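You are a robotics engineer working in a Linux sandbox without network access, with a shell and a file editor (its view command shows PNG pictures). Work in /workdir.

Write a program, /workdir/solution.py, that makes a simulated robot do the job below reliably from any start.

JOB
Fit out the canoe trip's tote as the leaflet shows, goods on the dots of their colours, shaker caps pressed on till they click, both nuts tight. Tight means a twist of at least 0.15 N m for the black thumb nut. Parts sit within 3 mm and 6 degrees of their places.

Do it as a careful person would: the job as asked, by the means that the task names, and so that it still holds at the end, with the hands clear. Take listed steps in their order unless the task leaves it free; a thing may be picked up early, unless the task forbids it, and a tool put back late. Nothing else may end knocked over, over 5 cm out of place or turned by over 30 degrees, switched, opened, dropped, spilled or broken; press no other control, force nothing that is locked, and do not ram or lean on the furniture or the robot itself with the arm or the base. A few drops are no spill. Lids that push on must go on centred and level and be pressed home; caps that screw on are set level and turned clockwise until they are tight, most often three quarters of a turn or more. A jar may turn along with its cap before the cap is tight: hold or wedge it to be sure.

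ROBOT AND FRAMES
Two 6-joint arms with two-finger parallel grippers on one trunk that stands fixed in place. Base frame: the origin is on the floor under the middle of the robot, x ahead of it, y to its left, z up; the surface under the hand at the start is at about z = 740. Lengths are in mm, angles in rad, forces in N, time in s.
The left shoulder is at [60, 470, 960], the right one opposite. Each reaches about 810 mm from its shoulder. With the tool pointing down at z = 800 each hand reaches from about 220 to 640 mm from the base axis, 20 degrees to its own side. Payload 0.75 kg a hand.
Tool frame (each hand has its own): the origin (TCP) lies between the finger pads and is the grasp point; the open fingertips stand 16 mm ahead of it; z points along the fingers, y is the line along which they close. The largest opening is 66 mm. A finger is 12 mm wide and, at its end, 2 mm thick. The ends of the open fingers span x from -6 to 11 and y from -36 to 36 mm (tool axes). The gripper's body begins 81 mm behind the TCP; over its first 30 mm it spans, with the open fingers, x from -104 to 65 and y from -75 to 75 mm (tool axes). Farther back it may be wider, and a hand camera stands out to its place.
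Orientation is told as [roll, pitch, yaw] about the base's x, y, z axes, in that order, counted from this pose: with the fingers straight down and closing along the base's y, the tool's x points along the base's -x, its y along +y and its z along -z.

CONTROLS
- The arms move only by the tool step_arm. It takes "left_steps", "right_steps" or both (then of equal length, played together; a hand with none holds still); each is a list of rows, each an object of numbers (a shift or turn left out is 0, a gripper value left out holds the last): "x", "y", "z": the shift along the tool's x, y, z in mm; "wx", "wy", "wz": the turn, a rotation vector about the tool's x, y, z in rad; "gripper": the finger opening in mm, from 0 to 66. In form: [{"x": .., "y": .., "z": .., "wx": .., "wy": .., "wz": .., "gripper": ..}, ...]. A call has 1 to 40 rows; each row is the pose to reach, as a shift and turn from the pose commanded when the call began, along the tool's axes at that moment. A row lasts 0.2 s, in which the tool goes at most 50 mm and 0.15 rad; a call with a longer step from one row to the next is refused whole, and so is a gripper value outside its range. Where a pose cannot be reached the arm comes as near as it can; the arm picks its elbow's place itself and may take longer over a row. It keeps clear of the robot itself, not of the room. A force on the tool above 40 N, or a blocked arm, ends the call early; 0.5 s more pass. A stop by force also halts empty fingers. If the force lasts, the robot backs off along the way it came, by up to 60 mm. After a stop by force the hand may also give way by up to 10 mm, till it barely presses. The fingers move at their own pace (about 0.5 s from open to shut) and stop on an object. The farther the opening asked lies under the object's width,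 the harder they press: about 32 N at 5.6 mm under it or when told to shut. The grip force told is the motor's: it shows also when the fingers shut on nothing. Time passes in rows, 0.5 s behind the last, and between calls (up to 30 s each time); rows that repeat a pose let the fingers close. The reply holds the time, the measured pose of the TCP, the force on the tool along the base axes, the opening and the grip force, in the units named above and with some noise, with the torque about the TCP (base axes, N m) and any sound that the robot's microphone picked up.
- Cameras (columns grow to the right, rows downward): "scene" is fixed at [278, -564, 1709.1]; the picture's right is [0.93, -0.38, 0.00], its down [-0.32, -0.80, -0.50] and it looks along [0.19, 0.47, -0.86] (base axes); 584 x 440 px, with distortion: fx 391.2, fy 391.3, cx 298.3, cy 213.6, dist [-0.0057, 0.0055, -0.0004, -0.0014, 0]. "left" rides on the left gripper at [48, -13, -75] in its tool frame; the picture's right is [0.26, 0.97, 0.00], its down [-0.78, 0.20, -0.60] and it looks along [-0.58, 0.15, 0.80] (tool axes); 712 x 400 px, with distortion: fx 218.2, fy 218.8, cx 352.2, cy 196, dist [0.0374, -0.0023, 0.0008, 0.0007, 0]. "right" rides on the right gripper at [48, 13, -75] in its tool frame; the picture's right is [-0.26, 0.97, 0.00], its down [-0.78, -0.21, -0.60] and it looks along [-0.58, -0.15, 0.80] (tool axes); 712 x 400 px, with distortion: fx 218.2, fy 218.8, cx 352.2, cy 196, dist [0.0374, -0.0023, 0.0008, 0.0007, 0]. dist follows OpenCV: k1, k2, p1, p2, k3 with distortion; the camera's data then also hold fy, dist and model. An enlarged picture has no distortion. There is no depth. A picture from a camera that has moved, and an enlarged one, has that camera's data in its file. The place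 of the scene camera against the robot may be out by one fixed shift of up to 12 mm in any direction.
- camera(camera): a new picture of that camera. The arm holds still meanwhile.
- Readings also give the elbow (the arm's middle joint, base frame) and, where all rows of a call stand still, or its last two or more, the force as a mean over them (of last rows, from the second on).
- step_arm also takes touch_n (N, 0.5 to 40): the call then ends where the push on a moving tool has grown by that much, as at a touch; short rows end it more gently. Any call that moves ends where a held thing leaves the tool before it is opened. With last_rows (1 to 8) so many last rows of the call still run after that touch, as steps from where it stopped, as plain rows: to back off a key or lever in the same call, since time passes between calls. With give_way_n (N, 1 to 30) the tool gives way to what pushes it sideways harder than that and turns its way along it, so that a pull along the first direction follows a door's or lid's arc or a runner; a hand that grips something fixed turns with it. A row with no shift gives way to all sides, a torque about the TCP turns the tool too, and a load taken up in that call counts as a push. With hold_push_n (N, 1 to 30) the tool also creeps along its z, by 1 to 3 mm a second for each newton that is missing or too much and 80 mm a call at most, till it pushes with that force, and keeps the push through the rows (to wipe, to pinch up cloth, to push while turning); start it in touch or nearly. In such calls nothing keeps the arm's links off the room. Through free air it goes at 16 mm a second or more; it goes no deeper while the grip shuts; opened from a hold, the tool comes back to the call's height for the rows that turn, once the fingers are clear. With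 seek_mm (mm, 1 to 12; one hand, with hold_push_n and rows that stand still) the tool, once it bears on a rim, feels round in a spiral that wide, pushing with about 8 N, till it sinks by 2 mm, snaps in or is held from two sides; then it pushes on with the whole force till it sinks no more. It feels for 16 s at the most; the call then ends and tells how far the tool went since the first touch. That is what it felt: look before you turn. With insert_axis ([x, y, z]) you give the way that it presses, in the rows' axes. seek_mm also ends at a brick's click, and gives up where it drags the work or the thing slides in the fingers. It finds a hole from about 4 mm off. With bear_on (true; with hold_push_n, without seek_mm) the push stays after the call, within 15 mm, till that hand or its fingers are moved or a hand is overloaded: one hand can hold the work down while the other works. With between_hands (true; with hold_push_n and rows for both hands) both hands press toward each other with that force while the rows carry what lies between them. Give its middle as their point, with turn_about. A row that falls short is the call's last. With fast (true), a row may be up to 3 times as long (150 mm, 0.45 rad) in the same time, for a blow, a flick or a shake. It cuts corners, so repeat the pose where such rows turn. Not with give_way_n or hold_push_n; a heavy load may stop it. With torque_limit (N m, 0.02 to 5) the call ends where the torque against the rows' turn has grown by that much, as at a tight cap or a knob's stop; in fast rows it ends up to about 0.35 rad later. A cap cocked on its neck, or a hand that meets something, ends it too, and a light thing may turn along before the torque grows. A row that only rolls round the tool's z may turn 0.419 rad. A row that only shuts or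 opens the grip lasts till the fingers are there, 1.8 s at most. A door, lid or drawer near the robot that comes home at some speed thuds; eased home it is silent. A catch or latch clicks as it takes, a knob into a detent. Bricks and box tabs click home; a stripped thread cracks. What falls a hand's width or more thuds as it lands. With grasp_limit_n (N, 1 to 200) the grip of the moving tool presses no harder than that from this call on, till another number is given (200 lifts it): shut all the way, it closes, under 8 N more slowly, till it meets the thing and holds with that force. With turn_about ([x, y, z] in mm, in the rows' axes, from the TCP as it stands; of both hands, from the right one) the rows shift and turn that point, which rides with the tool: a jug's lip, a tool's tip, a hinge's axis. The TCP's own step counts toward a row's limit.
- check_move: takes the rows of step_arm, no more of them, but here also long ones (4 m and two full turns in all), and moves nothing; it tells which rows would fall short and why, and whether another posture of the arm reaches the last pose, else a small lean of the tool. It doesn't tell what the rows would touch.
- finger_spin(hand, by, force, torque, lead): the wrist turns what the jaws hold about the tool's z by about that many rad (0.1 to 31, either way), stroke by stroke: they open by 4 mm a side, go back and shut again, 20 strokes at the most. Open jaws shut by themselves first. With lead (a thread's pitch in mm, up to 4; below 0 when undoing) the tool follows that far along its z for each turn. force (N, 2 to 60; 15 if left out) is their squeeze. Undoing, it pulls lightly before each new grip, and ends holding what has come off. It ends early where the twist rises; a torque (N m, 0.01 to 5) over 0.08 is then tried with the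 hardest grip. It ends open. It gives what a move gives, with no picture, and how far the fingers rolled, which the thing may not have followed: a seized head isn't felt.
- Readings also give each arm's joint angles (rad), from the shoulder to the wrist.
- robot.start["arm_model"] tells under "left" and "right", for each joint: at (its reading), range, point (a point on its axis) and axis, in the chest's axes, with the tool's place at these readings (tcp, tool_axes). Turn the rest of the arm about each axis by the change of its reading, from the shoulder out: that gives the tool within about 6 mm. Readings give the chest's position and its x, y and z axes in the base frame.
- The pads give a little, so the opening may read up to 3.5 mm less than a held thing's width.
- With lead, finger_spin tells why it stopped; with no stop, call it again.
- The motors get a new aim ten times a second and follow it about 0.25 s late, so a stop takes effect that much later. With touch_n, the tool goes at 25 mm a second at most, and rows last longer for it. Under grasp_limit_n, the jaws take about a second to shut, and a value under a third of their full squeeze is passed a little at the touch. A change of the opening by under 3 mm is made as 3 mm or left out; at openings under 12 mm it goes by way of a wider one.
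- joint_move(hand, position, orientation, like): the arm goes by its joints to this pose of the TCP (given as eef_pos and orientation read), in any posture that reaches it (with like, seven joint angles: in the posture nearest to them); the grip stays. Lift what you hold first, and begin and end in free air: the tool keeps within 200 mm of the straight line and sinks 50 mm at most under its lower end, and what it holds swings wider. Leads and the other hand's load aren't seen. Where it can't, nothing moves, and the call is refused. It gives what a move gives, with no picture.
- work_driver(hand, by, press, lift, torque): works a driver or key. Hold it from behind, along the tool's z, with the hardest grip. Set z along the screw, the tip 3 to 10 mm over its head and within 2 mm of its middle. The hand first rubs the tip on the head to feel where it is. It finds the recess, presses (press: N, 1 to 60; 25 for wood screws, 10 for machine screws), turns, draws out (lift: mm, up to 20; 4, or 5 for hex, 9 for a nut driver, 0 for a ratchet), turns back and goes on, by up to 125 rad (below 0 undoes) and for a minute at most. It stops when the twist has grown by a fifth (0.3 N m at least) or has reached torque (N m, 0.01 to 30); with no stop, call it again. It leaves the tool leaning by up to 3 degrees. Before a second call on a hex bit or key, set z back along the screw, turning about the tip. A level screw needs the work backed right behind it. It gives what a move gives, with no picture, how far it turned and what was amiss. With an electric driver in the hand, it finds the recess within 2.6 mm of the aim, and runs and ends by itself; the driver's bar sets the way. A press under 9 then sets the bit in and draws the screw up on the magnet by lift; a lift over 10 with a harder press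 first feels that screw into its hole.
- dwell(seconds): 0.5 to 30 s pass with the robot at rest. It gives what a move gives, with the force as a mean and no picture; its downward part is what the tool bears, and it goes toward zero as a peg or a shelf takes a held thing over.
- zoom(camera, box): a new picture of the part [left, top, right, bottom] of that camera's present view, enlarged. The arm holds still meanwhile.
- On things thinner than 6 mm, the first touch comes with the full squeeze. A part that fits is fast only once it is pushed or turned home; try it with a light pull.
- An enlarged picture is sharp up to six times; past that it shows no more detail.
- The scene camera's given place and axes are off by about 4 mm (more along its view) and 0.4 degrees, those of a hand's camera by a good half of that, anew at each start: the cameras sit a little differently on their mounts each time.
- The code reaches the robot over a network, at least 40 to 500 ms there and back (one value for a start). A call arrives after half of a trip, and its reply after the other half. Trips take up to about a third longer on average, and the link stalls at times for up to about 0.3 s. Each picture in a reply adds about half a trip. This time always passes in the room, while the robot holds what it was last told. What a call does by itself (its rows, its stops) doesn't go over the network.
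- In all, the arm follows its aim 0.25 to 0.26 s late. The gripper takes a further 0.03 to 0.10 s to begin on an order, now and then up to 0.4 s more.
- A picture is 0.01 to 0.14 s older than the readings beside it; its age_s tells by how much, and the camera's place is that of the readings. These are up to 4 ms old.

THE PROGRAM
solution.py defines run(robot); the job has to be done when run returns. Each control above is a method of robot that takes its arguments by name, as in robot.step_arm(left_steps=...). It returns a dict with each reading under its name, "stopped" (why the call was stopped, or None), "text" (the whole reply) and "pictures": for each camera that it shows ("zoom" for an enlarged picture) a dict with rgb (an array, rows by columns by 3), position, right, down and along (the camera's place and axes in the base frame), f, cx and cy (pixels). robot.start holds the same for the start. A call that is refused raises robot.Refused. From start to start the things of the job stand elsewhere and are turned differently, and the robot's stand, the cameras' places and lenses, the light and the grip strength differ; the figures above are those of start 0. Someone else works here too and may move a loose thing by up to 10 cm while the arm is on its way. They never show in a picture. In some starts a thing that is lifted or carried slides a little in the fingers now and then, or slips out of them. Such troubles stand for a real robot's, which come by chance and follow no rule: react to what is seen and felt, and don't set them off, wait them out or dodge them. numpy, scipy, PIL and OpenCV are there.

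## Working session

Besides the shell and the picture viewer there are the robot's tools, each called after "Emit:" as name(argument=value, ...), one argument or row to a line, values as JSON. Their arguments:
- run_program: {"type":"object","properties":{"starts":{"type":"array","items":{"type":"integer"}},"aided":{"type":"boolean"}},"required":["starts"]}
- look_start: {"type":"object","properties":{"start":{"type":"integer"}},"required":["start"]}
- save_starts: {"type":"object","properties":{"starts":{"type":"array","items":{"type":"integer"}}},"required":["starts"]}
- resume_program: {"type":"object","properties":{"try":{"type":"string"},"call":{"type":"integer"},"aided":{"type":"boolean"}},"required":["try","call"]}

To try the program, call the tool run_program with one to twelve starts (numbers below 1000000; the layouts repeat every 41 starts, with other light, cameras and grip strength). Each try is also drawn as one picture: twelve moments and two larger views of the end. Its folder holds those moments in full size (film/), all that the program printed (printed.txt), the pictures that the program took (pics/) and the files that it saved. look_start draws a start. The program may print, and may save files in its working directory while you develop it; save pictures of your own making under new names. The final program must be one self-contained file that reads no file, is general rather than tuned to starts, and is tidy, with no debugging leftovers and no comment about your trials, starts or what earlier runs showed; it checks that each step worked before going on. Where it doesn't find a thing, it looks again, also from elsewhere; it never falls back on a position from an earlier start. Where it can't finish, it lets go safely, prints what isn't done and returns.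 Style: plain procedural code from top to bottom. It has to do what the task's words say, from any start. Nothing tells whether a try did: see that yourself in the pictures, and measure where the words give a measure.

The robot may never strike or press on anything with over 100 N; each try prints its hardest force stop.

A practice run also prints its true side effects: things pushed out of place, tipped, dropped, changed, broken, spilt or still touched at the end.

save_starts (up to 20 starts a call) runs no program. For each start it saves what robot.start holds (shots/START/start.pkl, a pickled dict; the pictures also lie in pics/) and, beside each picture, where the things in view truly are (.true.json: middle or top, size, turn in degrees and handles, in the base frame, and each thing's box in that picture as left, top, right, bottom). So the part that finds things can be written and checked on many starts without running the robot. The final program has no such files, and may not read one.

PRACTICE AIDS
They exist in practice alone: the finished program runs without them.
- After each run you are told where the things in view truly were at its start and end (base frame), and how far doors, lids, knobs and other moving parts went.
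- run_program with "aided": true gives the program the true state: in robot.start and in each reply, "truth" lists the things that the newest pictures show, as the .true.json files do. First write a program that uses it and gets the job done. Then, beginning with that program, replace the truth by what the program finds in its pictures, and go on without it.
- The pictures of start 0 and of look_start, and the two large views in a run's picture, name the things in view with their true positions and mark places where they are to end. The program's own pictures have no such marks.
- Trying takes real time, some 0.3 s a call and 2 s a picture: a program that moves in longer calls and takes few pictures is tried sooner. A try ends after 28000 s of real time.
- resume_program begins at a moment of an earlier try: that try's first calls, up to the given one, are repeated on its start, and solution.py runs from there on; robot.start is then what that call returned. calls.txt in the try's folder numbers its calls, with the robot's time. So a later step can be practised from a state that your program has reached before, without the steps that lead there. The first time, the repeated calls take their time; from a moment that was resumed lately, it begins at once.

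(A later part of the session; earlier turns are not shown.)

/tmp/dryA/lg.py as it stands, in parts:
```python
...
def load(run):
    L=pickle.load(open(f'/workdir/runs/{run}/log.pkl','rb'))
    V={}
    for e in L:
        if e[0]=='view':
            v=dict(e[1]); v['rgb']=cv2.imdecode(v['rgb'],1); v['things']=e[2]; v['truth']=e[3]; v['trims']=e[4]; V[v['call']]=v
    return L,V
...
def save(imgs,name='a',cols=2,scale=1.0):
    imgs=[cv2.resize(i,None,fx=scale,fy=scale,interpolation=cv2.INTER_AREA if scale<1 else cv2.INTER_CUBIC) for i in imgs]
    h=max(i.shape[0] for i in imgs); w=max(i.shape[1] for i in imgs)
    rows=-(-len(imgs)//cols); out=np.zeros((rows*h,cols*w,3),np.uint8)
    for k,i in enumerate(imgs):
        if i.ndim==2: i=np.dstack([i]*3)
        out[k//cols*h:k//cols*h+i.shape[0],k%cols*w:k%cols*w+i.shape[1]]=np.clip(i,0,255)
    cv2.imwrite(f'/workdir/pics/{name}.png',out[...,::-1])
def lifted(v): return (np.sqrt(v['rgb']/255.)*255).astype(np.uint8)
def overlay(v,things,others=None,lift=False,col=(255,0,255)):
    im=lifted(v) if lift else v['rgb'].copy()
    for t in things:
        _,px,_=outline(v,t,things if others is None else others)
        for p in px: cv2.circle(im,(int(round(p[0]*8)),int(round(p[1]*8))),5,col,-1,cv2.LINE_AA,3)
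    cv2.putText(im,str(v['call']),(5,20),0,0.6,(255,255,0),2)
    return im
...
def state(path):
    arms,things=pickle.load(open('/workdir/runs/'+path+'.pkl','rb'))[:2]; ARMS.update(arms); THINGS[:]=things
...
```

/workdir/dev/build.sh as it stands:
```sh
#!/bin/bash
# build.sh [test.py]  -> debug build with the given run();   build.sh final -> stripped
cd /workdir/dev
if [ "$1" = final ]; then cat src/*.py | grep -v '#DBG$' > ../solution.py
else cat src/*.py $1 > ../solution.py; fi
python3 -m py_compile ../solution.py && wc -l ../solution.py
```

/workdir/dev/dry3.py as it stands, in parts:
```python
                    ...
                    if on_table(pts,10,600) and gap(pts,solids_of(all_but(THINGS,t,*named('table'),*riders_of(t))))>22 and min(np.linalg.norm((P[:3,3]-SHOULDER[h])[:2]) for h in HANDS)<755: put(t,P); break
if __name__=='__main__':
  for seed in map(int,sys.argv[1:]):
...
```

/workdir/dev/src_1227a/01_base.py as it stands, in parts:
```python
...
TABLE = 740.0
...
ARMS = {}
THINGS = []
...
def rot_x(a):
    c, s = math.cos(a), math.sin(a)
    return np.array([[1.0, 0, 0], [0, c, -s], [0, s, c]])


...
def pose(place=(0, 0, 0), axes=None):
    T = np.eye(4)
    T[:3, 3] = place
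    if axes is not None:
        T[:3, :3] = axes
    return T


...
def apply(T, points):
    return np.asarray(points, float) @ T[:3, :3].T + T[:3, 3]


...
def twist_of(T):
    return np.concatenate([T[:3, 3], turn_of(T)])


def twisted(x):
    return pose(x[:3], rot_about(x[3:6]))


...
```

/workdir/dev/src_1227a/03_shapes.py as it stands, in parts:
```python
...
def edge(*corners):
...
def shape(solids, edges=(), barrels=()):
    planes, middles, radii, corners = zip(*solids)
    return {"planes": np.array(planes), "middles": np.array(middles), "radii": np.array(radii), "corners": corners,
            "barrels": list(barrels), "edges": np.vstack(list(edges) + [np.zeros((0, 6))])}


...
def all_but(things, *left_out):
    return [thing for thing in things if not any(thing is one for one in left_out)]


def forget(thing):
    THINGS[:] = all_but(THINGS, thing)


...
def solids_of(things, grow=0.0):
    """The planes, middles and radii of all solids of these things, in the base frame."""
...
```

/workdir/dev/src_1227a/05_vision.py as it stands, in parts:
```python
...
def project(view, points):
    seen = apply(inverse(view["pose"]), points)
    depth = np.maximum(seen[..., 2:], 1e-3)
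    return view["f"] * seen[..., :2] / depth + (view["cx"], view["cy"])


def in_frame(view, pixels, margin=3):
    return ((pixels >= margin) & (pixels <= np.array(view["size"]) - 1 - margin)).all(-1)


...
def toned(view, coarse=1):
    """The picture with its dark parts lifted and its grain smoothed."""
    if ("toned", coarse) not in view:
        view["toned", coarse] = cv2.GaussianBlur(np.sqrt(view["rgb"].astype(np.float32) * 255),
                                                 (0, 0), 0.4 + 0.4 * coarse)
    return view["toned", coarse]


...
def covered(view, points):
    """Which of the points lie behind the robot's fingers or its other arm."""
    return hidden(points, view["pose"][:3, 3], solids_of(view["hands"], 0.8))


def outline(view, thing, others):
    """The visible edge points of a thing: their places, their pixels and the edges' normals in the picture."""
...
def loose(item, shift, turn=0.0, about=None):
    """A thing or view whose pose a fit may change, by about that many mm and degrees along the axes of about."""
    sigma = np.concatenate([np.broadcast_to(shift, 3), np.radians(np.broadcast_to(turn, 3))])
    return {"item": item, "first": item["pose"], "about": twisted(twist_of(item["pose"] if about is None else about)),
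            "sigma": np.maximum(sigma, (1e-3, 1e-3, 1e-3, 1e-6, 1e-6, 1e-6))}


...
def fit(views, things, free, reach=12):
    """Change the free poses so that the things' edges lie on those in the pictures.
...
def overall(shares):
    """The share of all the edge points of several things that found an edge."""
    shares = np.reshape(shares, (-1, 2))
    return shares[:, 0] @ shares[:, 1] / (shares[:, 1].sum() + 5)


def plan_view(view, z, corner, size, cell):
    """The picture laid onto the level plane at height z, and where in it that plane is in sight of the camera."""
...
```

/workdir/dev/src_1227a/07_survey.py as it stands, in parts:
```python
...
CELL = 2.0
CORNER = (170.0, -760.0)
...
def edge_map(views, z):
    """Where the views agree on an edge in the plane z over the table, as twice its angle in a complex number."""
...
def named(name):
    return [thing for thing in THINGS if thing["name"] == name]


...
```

```bash
cd /workdir/dev; cat src/11_steps.py
```

```text
# ---------------------------------------------------------------- the steps of the leaflet

STROKE = 2.3


def slot_in(thing, seat, half, mouths):
    """Lower a divider or the bar into its guides, which begin at the heights mouths, while the other hand watches."""
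    tote, (*_, width, top, high) = named("tote")[0], HOLDS[thing["kind"]]
    hand, seat = fetch(thing, tote, seat)
    P, ends = tote["pose"] @ seat, [(-half, 0, 0), (half, 0, 0)]
    turns = (0.3, -0.3, 0.0) if thing["kind"] == "long divider" else (0.0,)
    turn = next((turn for turn in turns
                 if joints_for(hand, over(hand, P @ pose(axes=rot_z(turn)), high), -0.05) is not None), 0.0)
    travel(hand, posture(hand, over(hand, P @ pose(axes=rot_z(turn)), high)))
    marks = apply(P, [(x, 0, z) for x in np.linspace(-half - 10, half + 10, 5) for z in (mouths[-1] + 3, high + top)])
    watch(OTHER[hand], marks, P[:3, 1])

    def look():
        check_held([snap(hand, np.vstack([around(tote["pose"] @ seat, 70, 60), around(tote["pose"], 70, 60),
                                          corners_of(thing)])),
                    snap(OTHER[hand], marks, 25)], hand, tote)
        dbg('    at', off_by(thing, tote["pose"] @ seat, ends))  #DBG
        return tote["pose"] @ seat

    def slides_home():
        height = mouths[-1] - 7
        while height > 0 and off_by(thing, look(), ends)[1] < height + 4.5:
            height = height - 13 if height > 16 else -3
            lower(hand, tote["pose"] @ seat, height, 2.0)
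        if height < 0 and off_by(thing, tote["pose"] @ seat)[1] > 2:
            press(hand, apply(tool(hand), (0, 0, 10)), [10])
        return height < 0 and max(off_by(thing, look(), ends)) < 2.5

    if turn:
        glide(hand, over(hand, look(), high))
    for _ in range(6):
        glide(hand, over(hand, look(), high))
        if all(enter(hand, tote["pose"] @ seat, mouth, ends) for mouth in mouths) and slides_home():
            let_go(hand, width + 8, 40)
            thing.update(on=tote, pose=tote["pose"] @ seat)
            return
        lift(hand, high - off_by(thing, tote["pose"] @ seat)[1])
    raise Trouble(f"the {thing['name']} doesn't go in")


def put_long_divider():
    slot_in(named("long divider")[0], flat(0, 0, z=FLOOR), 133.8, [WALL - FLOOR])


def put_short_divider(number):
    """The short dividers go in from the right to the left."""
    x = (number - 1) * PITCH * np.sign(named("tote")[0]["pose"][1, 0])
    divider = next(thing for thing in named("short divider") if thing["on"] is not named("tote")[0])
    slot_in(divider, flat(x, 0, math.pi / 2, FLOOR), 67.9, [60.0, WALL - FLOOR])


def dot_of(good):
    return pose(DOTS[list(GOODS).index(good["name"])])


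def sits_on_dot(hand, good, within):
    """Look at a thing in the tote, from elsewhere if it doesn't show well; returns whether it stands on its dot."""
    tote = named("tote")[0]
    open_wide(hand)
    for attempt in range(2):
        if attempt or np.linalg.norm(tool(hand)[:3, 3] - good["pose"][:3, 3]) > 220:
            watch(hand, around(good["pose"], 25, 90) + 50 * UP, UP, 220.0 - 30 * attempt)
        views = [snap(hand, around(good["pose"], 60, 110))]
        fit_standing(views, tote)
        if fit_rider(views, good) >= 0.4:
            dbg('  on dot', good['name'], off_by(good, tote['pose'] @ dot_of(good))[0])  #DBG
            return off_by(good, tote["pose"] @ dot_of(good))[0] < within
    good["on"] = None
    raise Trouble(f"the {good['name']} doesn't show in the tote")


def put_good(name):
    """Stand one of the goods on its dot, and set it right as long as the picture shows it off."""
    tote, good = named("tote")[0], named(name)[0]
    for within in (1.5, 1.6, 1.9, 2.1):
        hand, seat = fetch(good, tote, dot_of(good))
        travel(hand, posture(hand, over(hand, tote["pose"] @ seat, 72)))
        check_held([snap(hand, np.vstack([around(tote["pose"] @ seat, 60, 60), corners_of(good)]))], hand, tote)
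        P = tote["pose"] @ seat
        glide(hand, over(hand, P, 68))
        glide(hand, over(hand, P, 15), 10.0)
        stand(hand, P, 1.1)
        leave(hand, P, tote)
        if sits_on_dot(hand, good, within):
            return
    raise Trouble(f"the {name} doesn't stay on its dot")


def put_cap(name):
    """Set the nearest cap on a shaker and press it till it snaps."""
    tote, shaker = named("tote")[0], named(name)[0]
    if shaker["kind"] == "capped shaker":
        return put_good(name)
    cap = min(named("cap"), key=lambda cap: np.linalg.norm(cap["pose"][:2, 3] - (250, 0)))
    hand, seat = fetch(cap, shaker, pose((0, 0, 76)))
    travel(hand, posture(hand, over(hand, shaker["pose"] @ seat, 35)))
    for _ in range(4):
        views = [snap(hand, np.vstack([around(shaker["pose"] @ seat, 60, 10), corners_of(cap)]))]
        check_held(views, hand, tote)
        fit_rider(views, shaker)
        P = shaker["pose"] @ seat
        glide(hand, over(hand, P, 23))
        hover(hand, P, 10, [(0, 0, 0)], 0.6)
        if lower(hand, P, -1, 3.0) < 5 and press(hand, cap["pose"][:3, 3], (14, 18, 22, 26, 30)):
            break
        glide(hand, over(hand, P, 35))
    else:
        raise Trouble(f"the cap doesn't snap onto the {name}")
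    forget(cap)
    shaker.update({"kind": "capped shaker", "in hand": cap["in hand"] @ pose(-75 * UP), "home": (shaker["pose"], tote)})
    ARMS[hand]["held"] = shaker
    P = pose(apply(tote["pose"], dot_of(shaker)[:3, 3]), P[:3, :3])
    stand(hand, P, 1.1)
    leave(hand, P, tote)
    if not sits_on_dot(hand, shaker, 1.6):
        put_good(name)


def check_goods():
    """Before the bar shuts them in, look at all goods once more and set right any that has left its dot."""
    for good in sorted((named(name)[0] for name in GOODS), key=lambda good: good["pose"][1, 3]):
        hand = nearest_hand(good["pose"])
        park(OTHER[hand])
        if not good["on"] or not sits_on_dot(hand, good, 2.1):
            put_good(good["name"])


def put_bar():
    slot_in(named("bar")[0], flat(0, 0, z=POST), STUD_X, [STUD - POST])


def twist(hand):
    """The torque with which the hand turns clockwise, friction included."""
    return -ARMS[hand]["torque"] @ tool(hand)[:3, 2]


def tighten(hand, idle):
    """Turn on in small steps, far enough for the pads to bite on the nut's facets; returns the highest twist."""
    twists = [0.0]
    while len(twists) < 15 and twists[-1] < 0.28 and SIDE[hand] * ARMS[hand]["aim"][5] > -2.85:
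        roll(hand, 0.05, 0.03)
        twists.append(twist(hand) - idle)
    dbg('    twists', np.array(twists[1:]), idle)  #DBG
    return max(twists)


def stroke(hand):
    """How far the wrist may still turn clockwise in this stroke."""
    return STROKE + SIDE[hand] * ARMS[hand]["aim"][5]


def turn_nut(hand, idles):
    """Turn the nut in the fingers through a stroke with the wrist alone; returns whether it got tight."""
    while stroke(hand) > 0.1:
        went = roll(hand, min(stroke(hand), 1.7), 0.15, torque_limit=0.1)
        dbg('    turned', stroke(hand), went, twist(hand), apply(tool(hand), (0, 0, 10)) - STATE['P'][:3, 3], ARMS[hand]['width'])  #DBG
        if ARMS[hand]["width"] < 22:
            return False
        if went and twist(hand) < np.median(idles) + 0.08:
            idles.append(twist(hand))
        else:
            highest = tighten(hand, np.median(idles))
            if highest > 0.13:
                return highest > 0.21
    return False


def stud_seat(side):
    """The seat of the nut on the left (1) or right (-1) stud."""
    return flat(side * STUD_X * np.sign(named("tote")[0]["pose"][1, 0]), 0, z=POST + 16)


def start_nut(side):
    """Set a nut on a stud and give it a first turn, so that the thread holds it."""
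    tote = named("tote")[0]
    nut = max((nut for nut in named("nut") if "side" not in nut), key=lambda nut: side * nut["pose"][1, 3])
    hand, seat = fetch(nut, tote, stud_seat(side))
    seat = seat @ pose(axes=rot_z(STROKE - SIDE[hand] * posture(hand, over(hand, tote["pose"] @ seat, 30))[5]))
    for _ in range(4):
        T = over(hand, tote["pose"] @ seat, 30)
        aside = joints_for(hand, T @ pose((-28, 0, 0)))
        travel(hand, posture(hand, T) if aside is None else aside)
        check_held([snap(hand, np.vstack([around(tote["pose"] @ seat, 45, 10), corners_of(nut)]))], hand, tote)
        P = tote["pose"] @ seat
        glide(hand, over(hand, P, 25))
        hover(hand, P, 11, [(0, 0, 0)], 0.5)
        lower(hand, P, 2.5, 3.0)
        roll(hand, stroke(hand), 0.15)
        shows = fit_held([snap(hand, np.vstack([around(P, 45, 10), corners_of(nut)]))], hand, tote) >= 0.4
        aside, height = off_by(nut, tote["pose"] @ seat)
        dbg('  started', aside, height)  #DBG
        if shows and aside < 1.8 and height < 7.5:
            let_go(hand, 40, 30)
            nut.update(on=tote, side=side, pose=tote["pose"] @ seat @ pose(height * UP))
            return
        roll(hand, stroke(hand) - 2 * STROKE, 0.3)
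        lift(hand, 20)
    raise Trouble("the nut doesn't start on its stud")


def nut_height(hand, nut, seat):
    """Look at a nut on its stud; returns how high it stands over its seat."""
    tote = named("tote")[0]
    open_wide(hand)
    views = [snap(hand, around(tote["pose"] @ seat, 45, 22))]
    fit_standing(views, tote)
    nut["pose"] = tote["pose"] @ seat @ pose(off_by(nut, tote["pose"] @ seat)[1] * UP)
    share = overall(fit(views, [nut], [loose(nut, (0.5, 0.5, 2.5))]))
    dbg('  nut height', share, apply(inverse(tote["pose"] @ seat), nut["pose"][:3, 3]))  #DBG
    if share < 0.35:
        raise Trouble("the nut doesn't show on its stud")
    return off_by(nut, tote["pose"] @ seat)[1]


def tighten_nut(side):
    """Run a nut down stroke by stroke; the fingers stay over the bar, and go up while the wrist turns back."""
    tote, seat = named("tote")[0], stud_seat(side)
    nut = next(nut for nut in named("nut") if nut.get("side") == side)
    hand = nearest_hand(nut["pose"])
    travel(hand, posture(hand, pose(apply(tote["pose"] @ seat, 50 * UP), pointing_down(outward(hand, nut["pose"])))))
    idles, tight = [0.07], 0
    for _ in range(14):
        roll(hand, stroke(hand) - STROKE - 2.75, 0.4)
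        height = nut_height(hand, nut, seat)
        place = apply(tote["pose"] @ seat, (22.5 + 0.7 * height) * UP)
        STATE['P'] = tote["pose"] @ seat  #DBG
        settle(hand, pose(place, pointing_down(yaw_of(tool(hand)) + math.pi)), [(0, 0, 10)], 1.0)
        close_on(hand, 27.3)
        tight = tight + 1 if turn_nut(hand, idles) else 0
        let_go(hand, OPEN, 25)
        if tight >= 2 and nut_height(hand, nut, seat) < 2.5:
            return
    raise Trouble("the nut doesn't get tight")


# ---------------------------------------------------------------- the job

def steps():
    """The steps in the leaflet's order, as (what it is for, function, arguments)."""
    inner_first = sorted(GOODS, key=lambda name: (-GOODS[name][2], abs(GOODS[name][1])))
    return ([("the tote's place", arrange, ()), ("the long divider", put_long_divider, ())]
            + [(f"short divider {number + 1}", put_short_divider, (number,)) for number in range(3)]
            + [(f"the {name}", put_good, (name,)) for name in inner_first]
            + [(f"the {name}'s cap", put_cap, (name,)) for name in inner_first[4:]]
            + [("the check of the goods", check_goods, ()), ("the bar", put_bar, ())]
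            + [(f"{doing} the {name} nut", step, (SIDE[name],))
               for doing, step in (("starting", start_nut), ("tightening", tighten_nut)) for name in HANDS[::-1]])


def carry_out(step, arguments):
    """Do a step; after a mishap, look where everything is, stand up what has fallen over, and do it again."""
    for attempt in range(6):
        try:
            if attempt:
                free_hands()
                find_again()
                for thing in filter(lies, loose_things()):
                    stand_up(thing)
            return step(*arguments)
        except (Trouble, STATE["robot"].Refused) as trouble:
            print(f"Mishap: {trouble}.")
            dbg('TROUBLE', trouble, [f.name for f in traceback.extract_tb(trouble.__traceback__)]); keep(f'trouble{STATE["calls"] - 1}')  #DBG
    raise Trouble("a step keeps failing")


def run(robot):
    wake(robot)
    to_do = steps()
    try:
        find_tote_and_calibrate()
        find_all()
        while to_do:
            keep(f'k{len(steps()) - len(to_do)}')  #DBG
            carry_out(*to_do[0][1:])
            to_do.pop(0)
    except Exception as trouble:
        dbg(traceback.format_exc()[-900:])  #DBG
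        print(f"Stopped: {trouble}. Not done: " + ", ".join(name for name, *_ in to_do) + ".")
    try:
        free_hands()
    except Exception as trouble:
        dbg(traceback.format_exc()[-900:])  #DBG
        print(f"The hands aren't drawn back: {trouble}.")
```

```bash
cd /workdir/dev; cat lg.py; cat u60.py; cat ulib.py; cat q41.py; ls /workdir/runs 2>/dev/null | tail -5; ls /workdir
```

```text
"""offline helpers for logs"""
import sys,pickle,os,numpy as np,cv2
sys.path.insert(0,'/workdir')
import solution as S
from solution import *
S.dbg=lambda *a: print(*[np.round(v,2).tolist() if isinstance(v,(np.ndarray,float,np.floating)) else v for v in a])
def load(run):
    L=pickle.load(open(f'/workdir/runs/{run}/log.pkl','rb'))
    V={}
    for e in L:
        if e[0]=='view':
            v=dict(e[1]); v['rgb']=cv2.imdecode(v['rgb'],1); v['things']=e[2]; v['truth']=e[3]; v['trims']=e[4]; V[v['call']]=v
    return L,V
def use(v):
    for h in HANDS: ARMS[h]={'trim':v['trims'][h],'stand':true_stand(h,v['trims'][h])}
    THINGS[:]=v['things']
def save(imgs,name='a',cols=2,scale=1.0):
    imgs=[cv2.resize(i,None,fx=scale,fy=scale,interpolation=cv2.INTER_AREA if scale<1 else cv2.INTER_CUBIC) for i in imgs]
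    h=max(i.shape[0] for i in imgs); w=max(i.shape[1] for i in imgs)
    rows=-(-len(imgs)//cols); out=np.zeros((rows*h,cols*w,3),np.uint8)
    for k,i in enumerate(imgs):
        if i.ndim==2: i=np.dstack([i]*3)
        out[k//cols*h:k//cols*h+i.shape[0],k%cols*w:k%cols*w+i.shape[1]]=np.clip(i,0,255)
    cv2.imwrite(f'/workdir/pics/{name}.png',out[...,::-1])
def lifted(v): return (np.sqrt(v['rgb']/255.)*255).astype(np.uint8)
def overlay(v,things,others=None,lift=False,col=(255,0,255)):
    im=lifted(v) if lift else v['rgb'].copy()
    for t in things:
        _,px,_=outline(v,t,things if others is None else others)
        for p in px: cv2.circle(im,(int(round(p[0]*8)),int(round(p[1]*8))),5,col,-1,cv2.LINE_AA,3)
    cv2.putText(im,str(v['call']),(5,20),0,0.6,(255,255,0),2)
    return im
def rect(v,T,o,a,b,ra,rb,k=4,step=10,lift=True,label=''):
    """image on the plane o + s*a + t*b (frame T); s to the right, t upward"""
    s,t=np.meshgrid(np.arange(ra[0],ra[1],1/k),np.arange(rb[1],rb[0],-1/k))
    P=np.array(o,float)+s[...,None]*np.array(a,float)+t[...,None]*np.array(b,float)
    im=cv2.remap(lifted(v) if lift else v['rgb'],project(v,apply(T,P)).astype(np.float32),None,cv2.INTER_CUBIC)
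    ov=im.copy()
    for x in range(int(np.ceil(ra[0]/step))*step,int(ra[1]),step):
        c=int(round((x-ra[0])*k)); cv2.line(ov,(c,0),(c,im.shape[0]),(0,255,255) if x else (255,0,0),1)
    for y in range(int(np.ceil(rb[0]/step))*step,int(rb[1]),step):
        r=int(round((rb[1]-y)*k)); cv2.line(ov,(0,r),(im.shape[1],r),(0,255,255) if y else (255,0,0),1)
    im=cv2.addWeighted(im,0.7,ov,0.3,0)
    every=step*(1 if step*k>=36 else 2)
    for x in range(int(np.ceil(ra[0]/every))*every,int(ra[1]),every): cv2.putText(im,str(x),(int((x-ra[0])*k)-8,12),0,0.35,(255,255,255),1)
    for y in range(int(np.ceil(rb[0]/every))*every,int(rb[1]),every): cv2.putText(im,str(y),(1,int((rb[1]-y)*k)+4),0,0.35,(255,255,255),1)
    cv2.putText(im,str(v['call'])+label,(30,30),0,0.5,(255,255,0),1)
    return im
def survey_of(run):
    L,V=load(run); vs=[V[c] for c in [e for e in L if e[0]=='survey'][0][1]]; use(vs[-1]); return L,vs
def truth_of(s):
    import json,glob
    d={}
    for f in glob.glob(f'/workdir/shots/{s}/pics/*.true.json'):
        e=json.load(open(f)); e=e if isinstance(e,list) else e.get('things',e)
        for t in e: d[(t['name'],tuple(t['centre']))]=t
    return list(d.values())
def mosaic(vs,z=740,cell=2.5):
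    corner=(150,-750); size=(int(800/cell),int(1500/cell))
    st=[]
    for v in vs:
        im,seen=plan_view(v,z,corner,size,cell); im[~seen]=np.nan; st.append(im)
    st=np.array(st); m=np.nan_to_num(np.nanmedian(st,0)); n=(~np.isnan(st[...,0])).sum(0)
    return m.transpose(1,0,2)[::-1,::-1].copy(),n.T[::-1,::-1]
def jac(hand,q):
    T=forward(hand,q); J=[]
    for j in range(6):
        U=forward(hand,q+1e-5*np.eye(6)[j]); J.append(np.r_[(U[:3,3]-T[:3,3])/1e3,turn_of(pose(axes=U[:3,:3]@T[:3,:3].T))]/1e-5)
    return np.array(J).T
def enter(v):
    """state as it was at a view"""
    use(v); th=[dict(t) for t in v['things']]; THINGS[:]=th
    for t in th:
        if t.get('on') is not None: t['on']=named(t['on']['name'])[0]
    for h in HANDS: ARMS[h].update(held=None,width=66.,q=parking(h))
    ARMS[v['hand']].update(q=v['q'],width=v['width'])
def held_of(v):
    return min((t for t in THINGS if 'in hand' in t),key=lambda t:np.linalg.norm((v['tool']@t['in hand'])[:3,3]-t['pose'][:3,3]))
def state(path):
    arms,things=pickle.load(open('/workdir/runs/'+path+'.pkl','rb'))[:2]; ARMS.update(arms); THINGS[:]=things
def plot(extra=(),name='a'):
    im=np.full((750,1400,3),255,np.uint8); px=lambda p:(int(700-p[1]),int(900-p[0]))
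    for t in [{'kind':'base','pose':np.eye(4)}]+THINGS+list(extra):
        for c in SHAPES[t['kind']]['corners']:
            h=cv2.convexHull(np.array([px(p) for p in apply(t['pose'],c)])); cv2.polylines(im,[h],True,t.get('col',(0,0,0)),1)
        if 'name' in t: cv2.putText(im,t['name'][:6],px(t['pose'][:3,3]),0,0.4,(0,0,255),1)
    for h in HANDS: cv2.circle(im,px(SHOULDER[h]),585,(0,160,0),1)
    save([im],name,1,0.7)


def drop(thing, rng, over_tote=False):
    src = source_of(thing)
    plan = best_carry(src, src, 2.5)
    if plan is None: return dbg('no drop', thing['name'])
    take(thing, plan)
    hand = plan['hand']
    q = raised(hand, ARMS[hand]['q'], max(10.0, TABLE + rng.uniform(100, 190) - thing['pose'][2, 3]))
    if over_tote:
        P = named('tote')[0]['pose'] @ flat(rng.uniform(-110, 20) * np.sign(named('tote')[0]['pose'][1, 0]), rng.uniform(-60, 60), 0, 130)
        st = stances(site(thing, P, None), hand, inverse(thing['in hand']))
        if st: travel(hand, min(st, key=lambda s: s['cost'])['q']); q = ARMS[hand]['q']
    sweep(hand, [q], 25.0)
    sweep(hand, [ARMS[hand]['q'] + rng.normal(size=6) * (0, 0, 0, 0.07, 0.07, 0.07)], 25.0)
    set_fingers(hand, min(OPEN, ARMS[hand]['width'] + 14))
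    dbg('DROP', thing['name'], six(thing['pose']))
    ARMS[hand]['held'] = None
    lose(thing)
    open_wide(hand)


def run(robot):
    wake(robot)
    rng = np.random.default_rng(int(abs(robot.start['left_eef_pos'][0]) * 10))
    try:
        find_tote_and_calibrate(); find_all(); carry_out(arrange, ())
        n = rng.integers(6) - 2
        for name, step, a in steps()[1:2 + n]: carry_out(step, a)
        first = named('long divider')[0] if n < 0 else next(t for t in named('short divider') if t['on']['kind'] == 'rack')
        good = min((named(n)[0] for n in GOODS), key=lambda t: np.linalg.norm(t['pose'][:2, 3] - (350, -300)))
        drop(good, rng, True)
        for t in named('cap')[:3] + named('nut') + named('bar') * int(rng.random() < 0.6) + [first]: drop(t, rng)
        free_hands()
        pickle.dump((ARMS, THINGS, STATE['calls'], MISSING), open('dropped.pkl', 'wb'))
        survey_views(0)
    except Exception: dbg(traceback.format_exc()[-900:])
    finally: pickle.dump(LOG, open('log.pkl', 'wb'))


def restore(robot, path):
    wake(robot)
    arms, things = pickle.load(open(path, 'rb'))[:2]
    for h in HANDS:
        for k in ('trim', 'stand', 'bias', 'looks', 'held'): ARMS[h][k] = arms[h][k]
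    THINGS[:] = things
    STATE['calls'] = -1
    note(robot.start)
    for h in HANDS:
        restart(h)
        if np.abs(arms[h]['q'] - ARMS[h]['q']).max() < 0.01: ARMS[h].update(aim=arms[h]['aim'], slack=arms[h]['slack'])
        else: dbg('state differs', h)


def keep(name):
    pickle.dump((ARMS, THINGS, STATE['calls']), open(name + '.pkl', 'wb')); dbg('KEEP', name)


def test(robot, path, fn):
    restore(robot, path)
    try: fn()
    except Exception: dbg(traceback.format_exc()[-900:])
    finally: pickle.dump(LOG, open('log.pkl', 'wb'))


def go_on(first, last=99):
    for k, (name, step, arguments) in enumerate(steps()):
        if first <= k <= last:
            keep(f'k{k}'); carry_out(step, arguments)
    keep('end')
    free_hands()


whole_run = run
def run(robot):
    try: whole_run(robot)
    except Exception: dbg(traceback.format_exc()[-900:]); print('CRASH')
    finally: pickle.dump(LOG, open('log.pkl', 'wb'))
from lg import *
L,V=load('053_start24'); state('053_start24/trouble230')
vs=[V[c] for c in V if 231<c<=290]
t={'kind':'long divider','pose':flat(486,74,np.radians(-16))}
vs=sorted(vs,key=lambda v:-in_frame(v,project(v,corners_of(t))).mean()/np.linalg.norm(v['pose'][:3,3]-t['pose'][:3,3]))[:4]
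save([lifted(v) for v in vs],'a',2,0.9)
054_start88
054_start89
054_start92
054_start94
dry
__pycache__
dev
pics
runs
shots
solution.py
start0
```

View /workdir/pics/a.png

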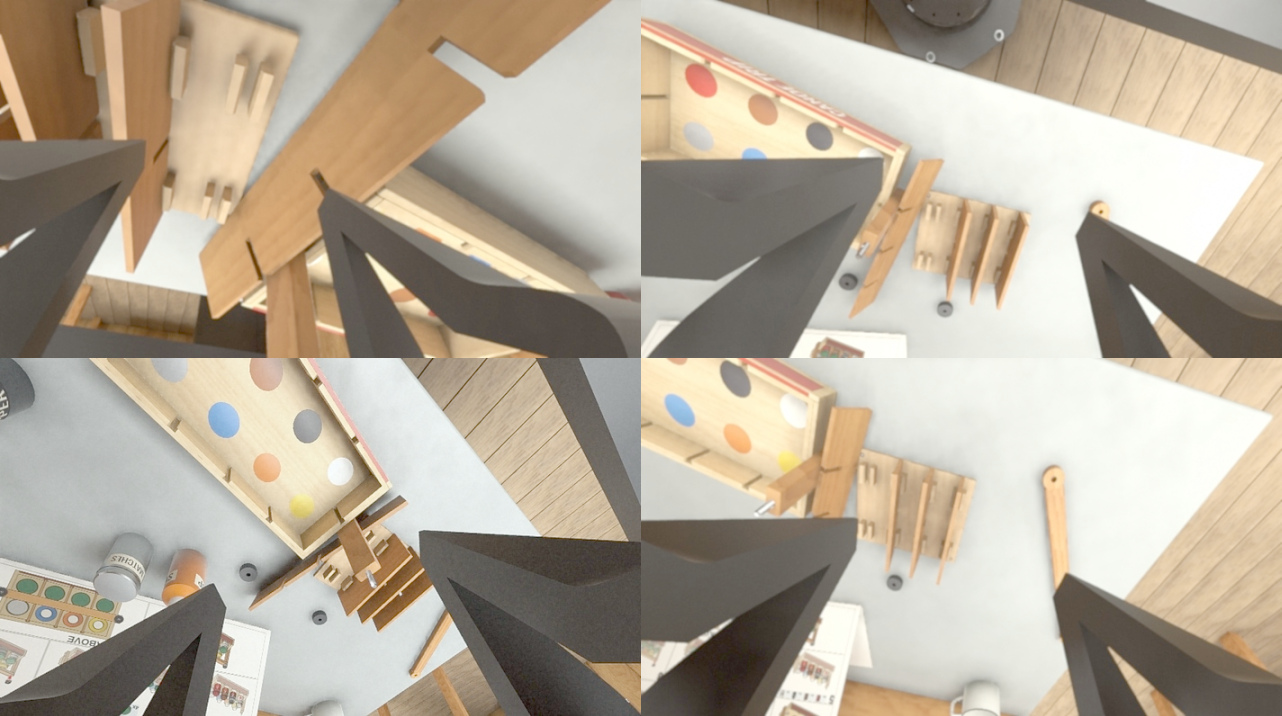

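```bash
cd /workdir/dev; ./build.sh "ulib.py"; cat > q42.py <<'E'
from lg import *
ims=[]
for run in ['054_start83','054_start89','054_start92','054_start94']:
    L,V=load(run); a,th,calls,miss=pickle.load(open(f'/workdir/runs/{run}/dropped.pkl','rb'))
    vs=[V[c] for c in V if c>calls]
    seen={}
    for v in vs:
        for t in v['truth'] or []: seen[t['name'],tuple(t['centre'])]=t
    for t in seen.values():
        n=t['name']
        if 'cap' in n or 'nut' in n or ('divider' in n and t['centre'][1]>200) or 'bar' in n:
            c=np.array(t['centre'],float)
            if 'divider' in n and abs(c[2]-778)<0.6: continue
            ok=[v for v in vs if in_frame(v,project(v,c[None]),30).all() and not covered(v,c[None]).any()]
            if not ok: continue
            v=min(ok,key=lambda v:np.linalg.norm(v['pose'][:3,3]-c)); p=project(v,c); h=(110 if 'divider' in n or 'bar' in n else 36)*v['f']/np.linalg.norm(v['pose'][:3,3]-c)
            M=np.array([[80/h,0,80-p[0]*80/h],[0,80/h,80-p[1]*80/h]]); im=cv2.warpAffine(lifted(v),M,(160,160),flags=cv2.INTER_CUBIC)
            cv2.putText(im,run[-2:]+n[:12],(2,12),0,0.4,(255,0,0),1); ims.append(im)
save(ims,'a',8,1.0)
E
python3 q42.py
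```

```text
2549 ../solution.py
```

View /workdir/pics/a.png

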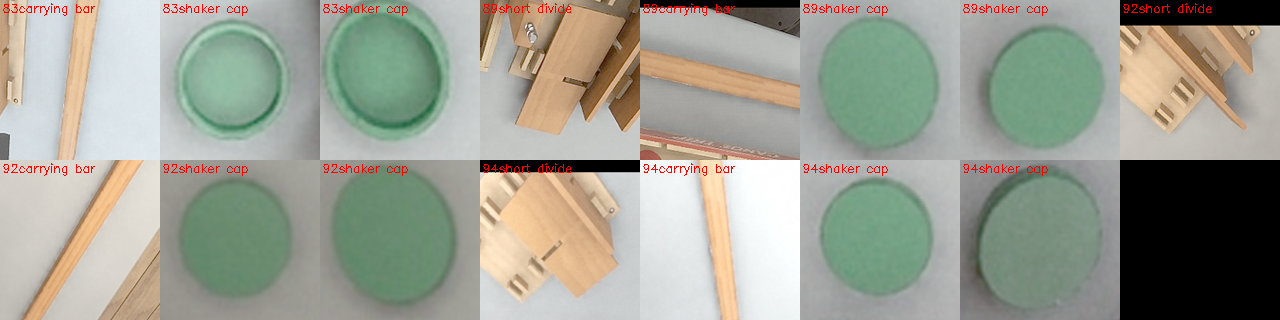

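```bash
cd /workdir/dev; cp -r src src_1227b; cat > q43.py <<'E'
from lg import *
import time
from scipy.ndimage import gaussian_filter
def case(run):
    L,V=load(run)
    if run.startswith('053'):
        state(run+'/trouble230'); t=named('long divider')[0]; forget(t)
        vs=[V[c] for c in V if 231<c<=290][:20]; return t,vs,(486,74,774)
    a,th,calls,miss=pickle.load(open(f'/workdir/runs/{run}/dropped.pkl','rb')); ARMS.update(a); THINGS[:]=th
    t=[t for t in miss if 'divider' in t['kind']][0]
    return t,[V[c] for c in V if c>calls],{'83':(466,340,778),'89':(466,311,766),'92':(461,339,776),'94':(505,349,766)}[run[-2:]]
def rectangles(views,maps,near,half,breadth,count):
    rng=np.random.default_rng(5); step=5
    for z in range(0,125,step):
        if z not in maps: maps[z]=edge_map(views,z)
    volume=np.array([maps[z] for z in range(0,125,step)])
    grid=np.stack(np.indices(volume.shape)[::-1],-1).astype(np.float32)*np.float32((CELL,CELL,step))+np.float32((*CORNER,TABLE))
    taken=np.zeros(volume.shape,bool)
    for planes,middle,radius in zip(*solids_of(all_but(THINGS,*named('table')),2.0)):
        i,j=(np.maximum(0,(middle[:2,None]+(-radius,radius)-np.array(CORNER)[:,None])/CELL).astype(int))
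        box=np.s_[:,j[0]:j[1]+1,i[0]:i[1]+1]
        taken[box]|=(grid[box]@planes[:,:3].T+planes[:,3]).max(-1)<0
    volume[taken]=0
    rows=edge(*[(x*half,y*breadth,0) for x,y in ((-1,-1),(1,-1),(1,1),(-1,1),(-1,-1))]); rows=rows[::len(rows)//48]
    guesses=np.array([[*near[:2],TABLE+30,0,0,0]]); spread=np.array([70,70,20,9,0.2,9])
    for blur,n,keep in ((5,200000,3000),(4,100000,1000),(3,50000,300),(2,30000,100),(1.5,20000,count)):
        field=gaussian_filter(volume,(0,blur/CELL,blur/CELL))
        trials=np.vstack([guesses,guesses[rng.integers(len(guesses),size=n)]+spread*rng.normal(size=(n,6))])
        axes=Rotation.from_euler('ZYX',trials[:,3:]).as_matrix().astype(np.float32)
        points=axes@rows[:,:3].T.astype(np.float32)+trials[:,:3,None].astype(np.float32); along=axes[:,:2]@rows[:,3:].T.astype(np.float32)
        cells=np.rint((points-np.float32((*CORNER,TABLE))[:,None])/np.float32((CELL,CELL,step))[:,None]).astype(int)
        idx=tuple(np.clip(cells[:,k],0,volume.shape[2-k]-1) for k in (2,1,0))
        score=(-(field[idx]*(along[:,0]-1j*along[:,1])**2).real*blur/2-0.2*taken[idx]).mean(1)-0.03*np.maximum(0,TABLE-points[:,2].min(1))
        order=np.argsort(-score)
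        order=order[np.sort(np.unique(np.floor(trials[order,:3]/(40/blur+2)),axis=0,return_index=True)[1])][:keep]
        guesses=trials[order]; spread=blur*np.array([1.2,1.2,1,1.5/half,1.5/half,1.5/breadth])
    return [(score[k],pose(trials[k,:3],axes[k].astype(float))) for k in order]
if __name__=='__main__':
  ims=[]
  for run in sys.argv[1:] or ['053_start24','054_start83','054_start89','054_start92','054_start94']:
    t,vs,truth=case(run); t0=time.time()
    half=134 if 'long' in t['kind'] else 68
    R=rectangles(vs,{},t['pose'][:3,3],half,30,12); t1=time.time()
    res=[]
    for sc,P in R:
        for s in (-1,1):
            trial=dict(t,pose=twisted(twist_of(P))@pose(axes=rot_x(s*np.pi/2))@pose((0,0,-30)),on=None)
            bv=sorted(vs,key=lambda v:-len(outline(v,trial,THINGS)[0]))[:5]
            for sh,tu in ((4,(6,2,2)),(2,(3,1,1))):
                share=overall(fit(bv,[trial],[loose(trial,sh,tu,trial['pose']@pose((0,0,30)))],reach=8))
            res.append((share,sc,trial['pose'],bv))
    res.sort(key=lambda r:-r[0])
    print(run,'near',t['pose'][:3,3].round(),'truth',truth,round(t1-t0),round(time.time()-t1))
    for sh,sc,P,_ in res[:5]: print('  %.2f %.2f'%(sh,sc),apply(P,(0,0,30)).round(),P[:3,2].round(2),P[:3,0].round(2))
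    ims.append(overlay(res[0][3][0],[dict(t,pose=res[0][2])],THINGS,True))
  save(ims,'a',2,0.9)
E
python3 q43.py
```

```text
053_start24 near [475. 117. 951.] truth (486, 74, 774) 20 4
  0.88 0.42 [471. -84. 761.] [ 0.26 -0.06 -0.96] [-0.21 -0.98  0.  ]
  0.88 0.42 [470. -83. 762.] [-0.23  0.04  0.97] [-0.21 -0.98 -0.01]
  0.85 0.43 [476. -86. 762.] [ 0.4  -0.09 -0.91] [-0.21 -0.98 -0.  ]
  0.82 0.46 [470. -88. 761.] [-0.23  0.04  0.97] [-0.21 -0.98 -0.01]
  0.69 0.43 [ 463. -134.  761.] [ 0.31 -0.07 -0.95] [0.21 0.98 0.  ]
054_start83 near [469. 344. 844.] truth (466, 340, 778) 19 3
  0.92 0.36 [458.  76. 766.] [-0.28 -0.05  0.96] [-0.01  1.    0.05]
  0.92 0.38 [458.  98. 766.] [ 0.28  0.05 -0.96] [-0.01  1.    0.05]
  0.91 0.39 [457.  88. 764.] [-0.22 -0.04  0.97] [-0.    1.    0.04]
  0.90 0.38 [458.  95. 766.] [ 0.28  0.06 -0.96] [-0.01  1.    0.06]
  0.90 0.39 [458.  90. 766.] [ 0.28  0.04 -0.96] [-0.01  1.    0.04]
054_start89 near [428. 306. 917.] truth (466, 311, 766) 20 4
  0.87 0.39 [463. 312. 767.] [ 0.05 -1.    0.  ] [-1.   -0.05  0.  ]
  0.87 0.42 [463. 312. 767.] [ 0.05 -1.   -0.  ] [ 1.    0.05 -0.  ]
  0.87 0.41 [463. 312. 767.] [ 0.05 -1.   -0.  ] [ 1.    0.05 -0.  ]
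  0.86 0.51 [463. 312. 767.] [ 0.05 -1.    0.  ] [ 1.    0.05 -0.  ]
  0.86 0.48 [463. 312. 767.] [ 0.05 -1.    0.  ] [ 1.    0.05 -0.  ]
054_start92 near [392. 317. 930.] truth (461, 339, 776) 20 3
  0.91 0.41 [398.  93. 764.] [ 0.19 -0.   -0.98] [ 0. -1.  0.]
  0.89 0.42 [397. 105. 763.] [ 0.16  0.   -0.99] [ 0. -1. -0.]
  0.88 0.41 [399.  99. 763.] [ 0.22  0.01 -0.98] [ 0.   -1.   -0.01]
  0.87 0.42 [398. 115. 762.] [ 0.19 -0.02 -0.98] [ 0.   -1.    0.02]
  0.87 0.41 [397.  87. 763.] [-0.15 -0.    0.99] [ 0. -1. -0.]
054_start94 near [483. 327. 889.] truth (505, 349, 766) 19 3
  0.91 0.39 [449.  94. 762.] [ 0.27  0.02 -0.96] [0.   1.   0.02]
  0.90 0.39 [448. 113. 762.] [ 0.25 -0.01 -0.97] [ 0.02  1.   -0.01]
  0.89 0.39 [447. 110. 762.] [-0.21  0.01  0.98] [ 0.02  1.   -0.01]
  0.87 0.39 [448.  94. 762.] [-0.26 -0.02  0.96] [0.   1.   0.02]
  0.83 0.49 [505. 349. 767.] [0.02 1.   0.03] [ 1.   -0.02 -0.01]
```

```bash
cd /workdir/dev; cat > q44.py <<'E'
from q43 import *
ims=[]
for run in ['053_start24','054_start83','054_start89','054_start92','054_start94']:
    t,vs,truth=case(run)
    c=np.array(truth,float)
    vs=sorted([v for v in vs if in_frame(v,project(v,c[None]),60).all() and not covered(v,c[None]).any()],key=lambda v:np.linalg.norm(v['pose'][:3,3]-c))
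    for v in (vs[0],vs[-1]):
        l=2*np.log(toned(v)+8); ch=l[...,0]-l[...,2]
        im,seen=plan_view(v,TABLE,(220,-600),(100,300),4.0); tl=2*np.log(im[seen]+8); base=np.percentile(tl[:,0]-tl[:,2],30)
        ims.append(cv2.applyColorMap(np.clip((ch-base)/1.6*255,0,255).astype(np.uint8),cv2.COLORMAP_JET)[...,::-1])
save(ims,'a',4,0.5)
E
python3 q44.py
```

```text
(no output)
```

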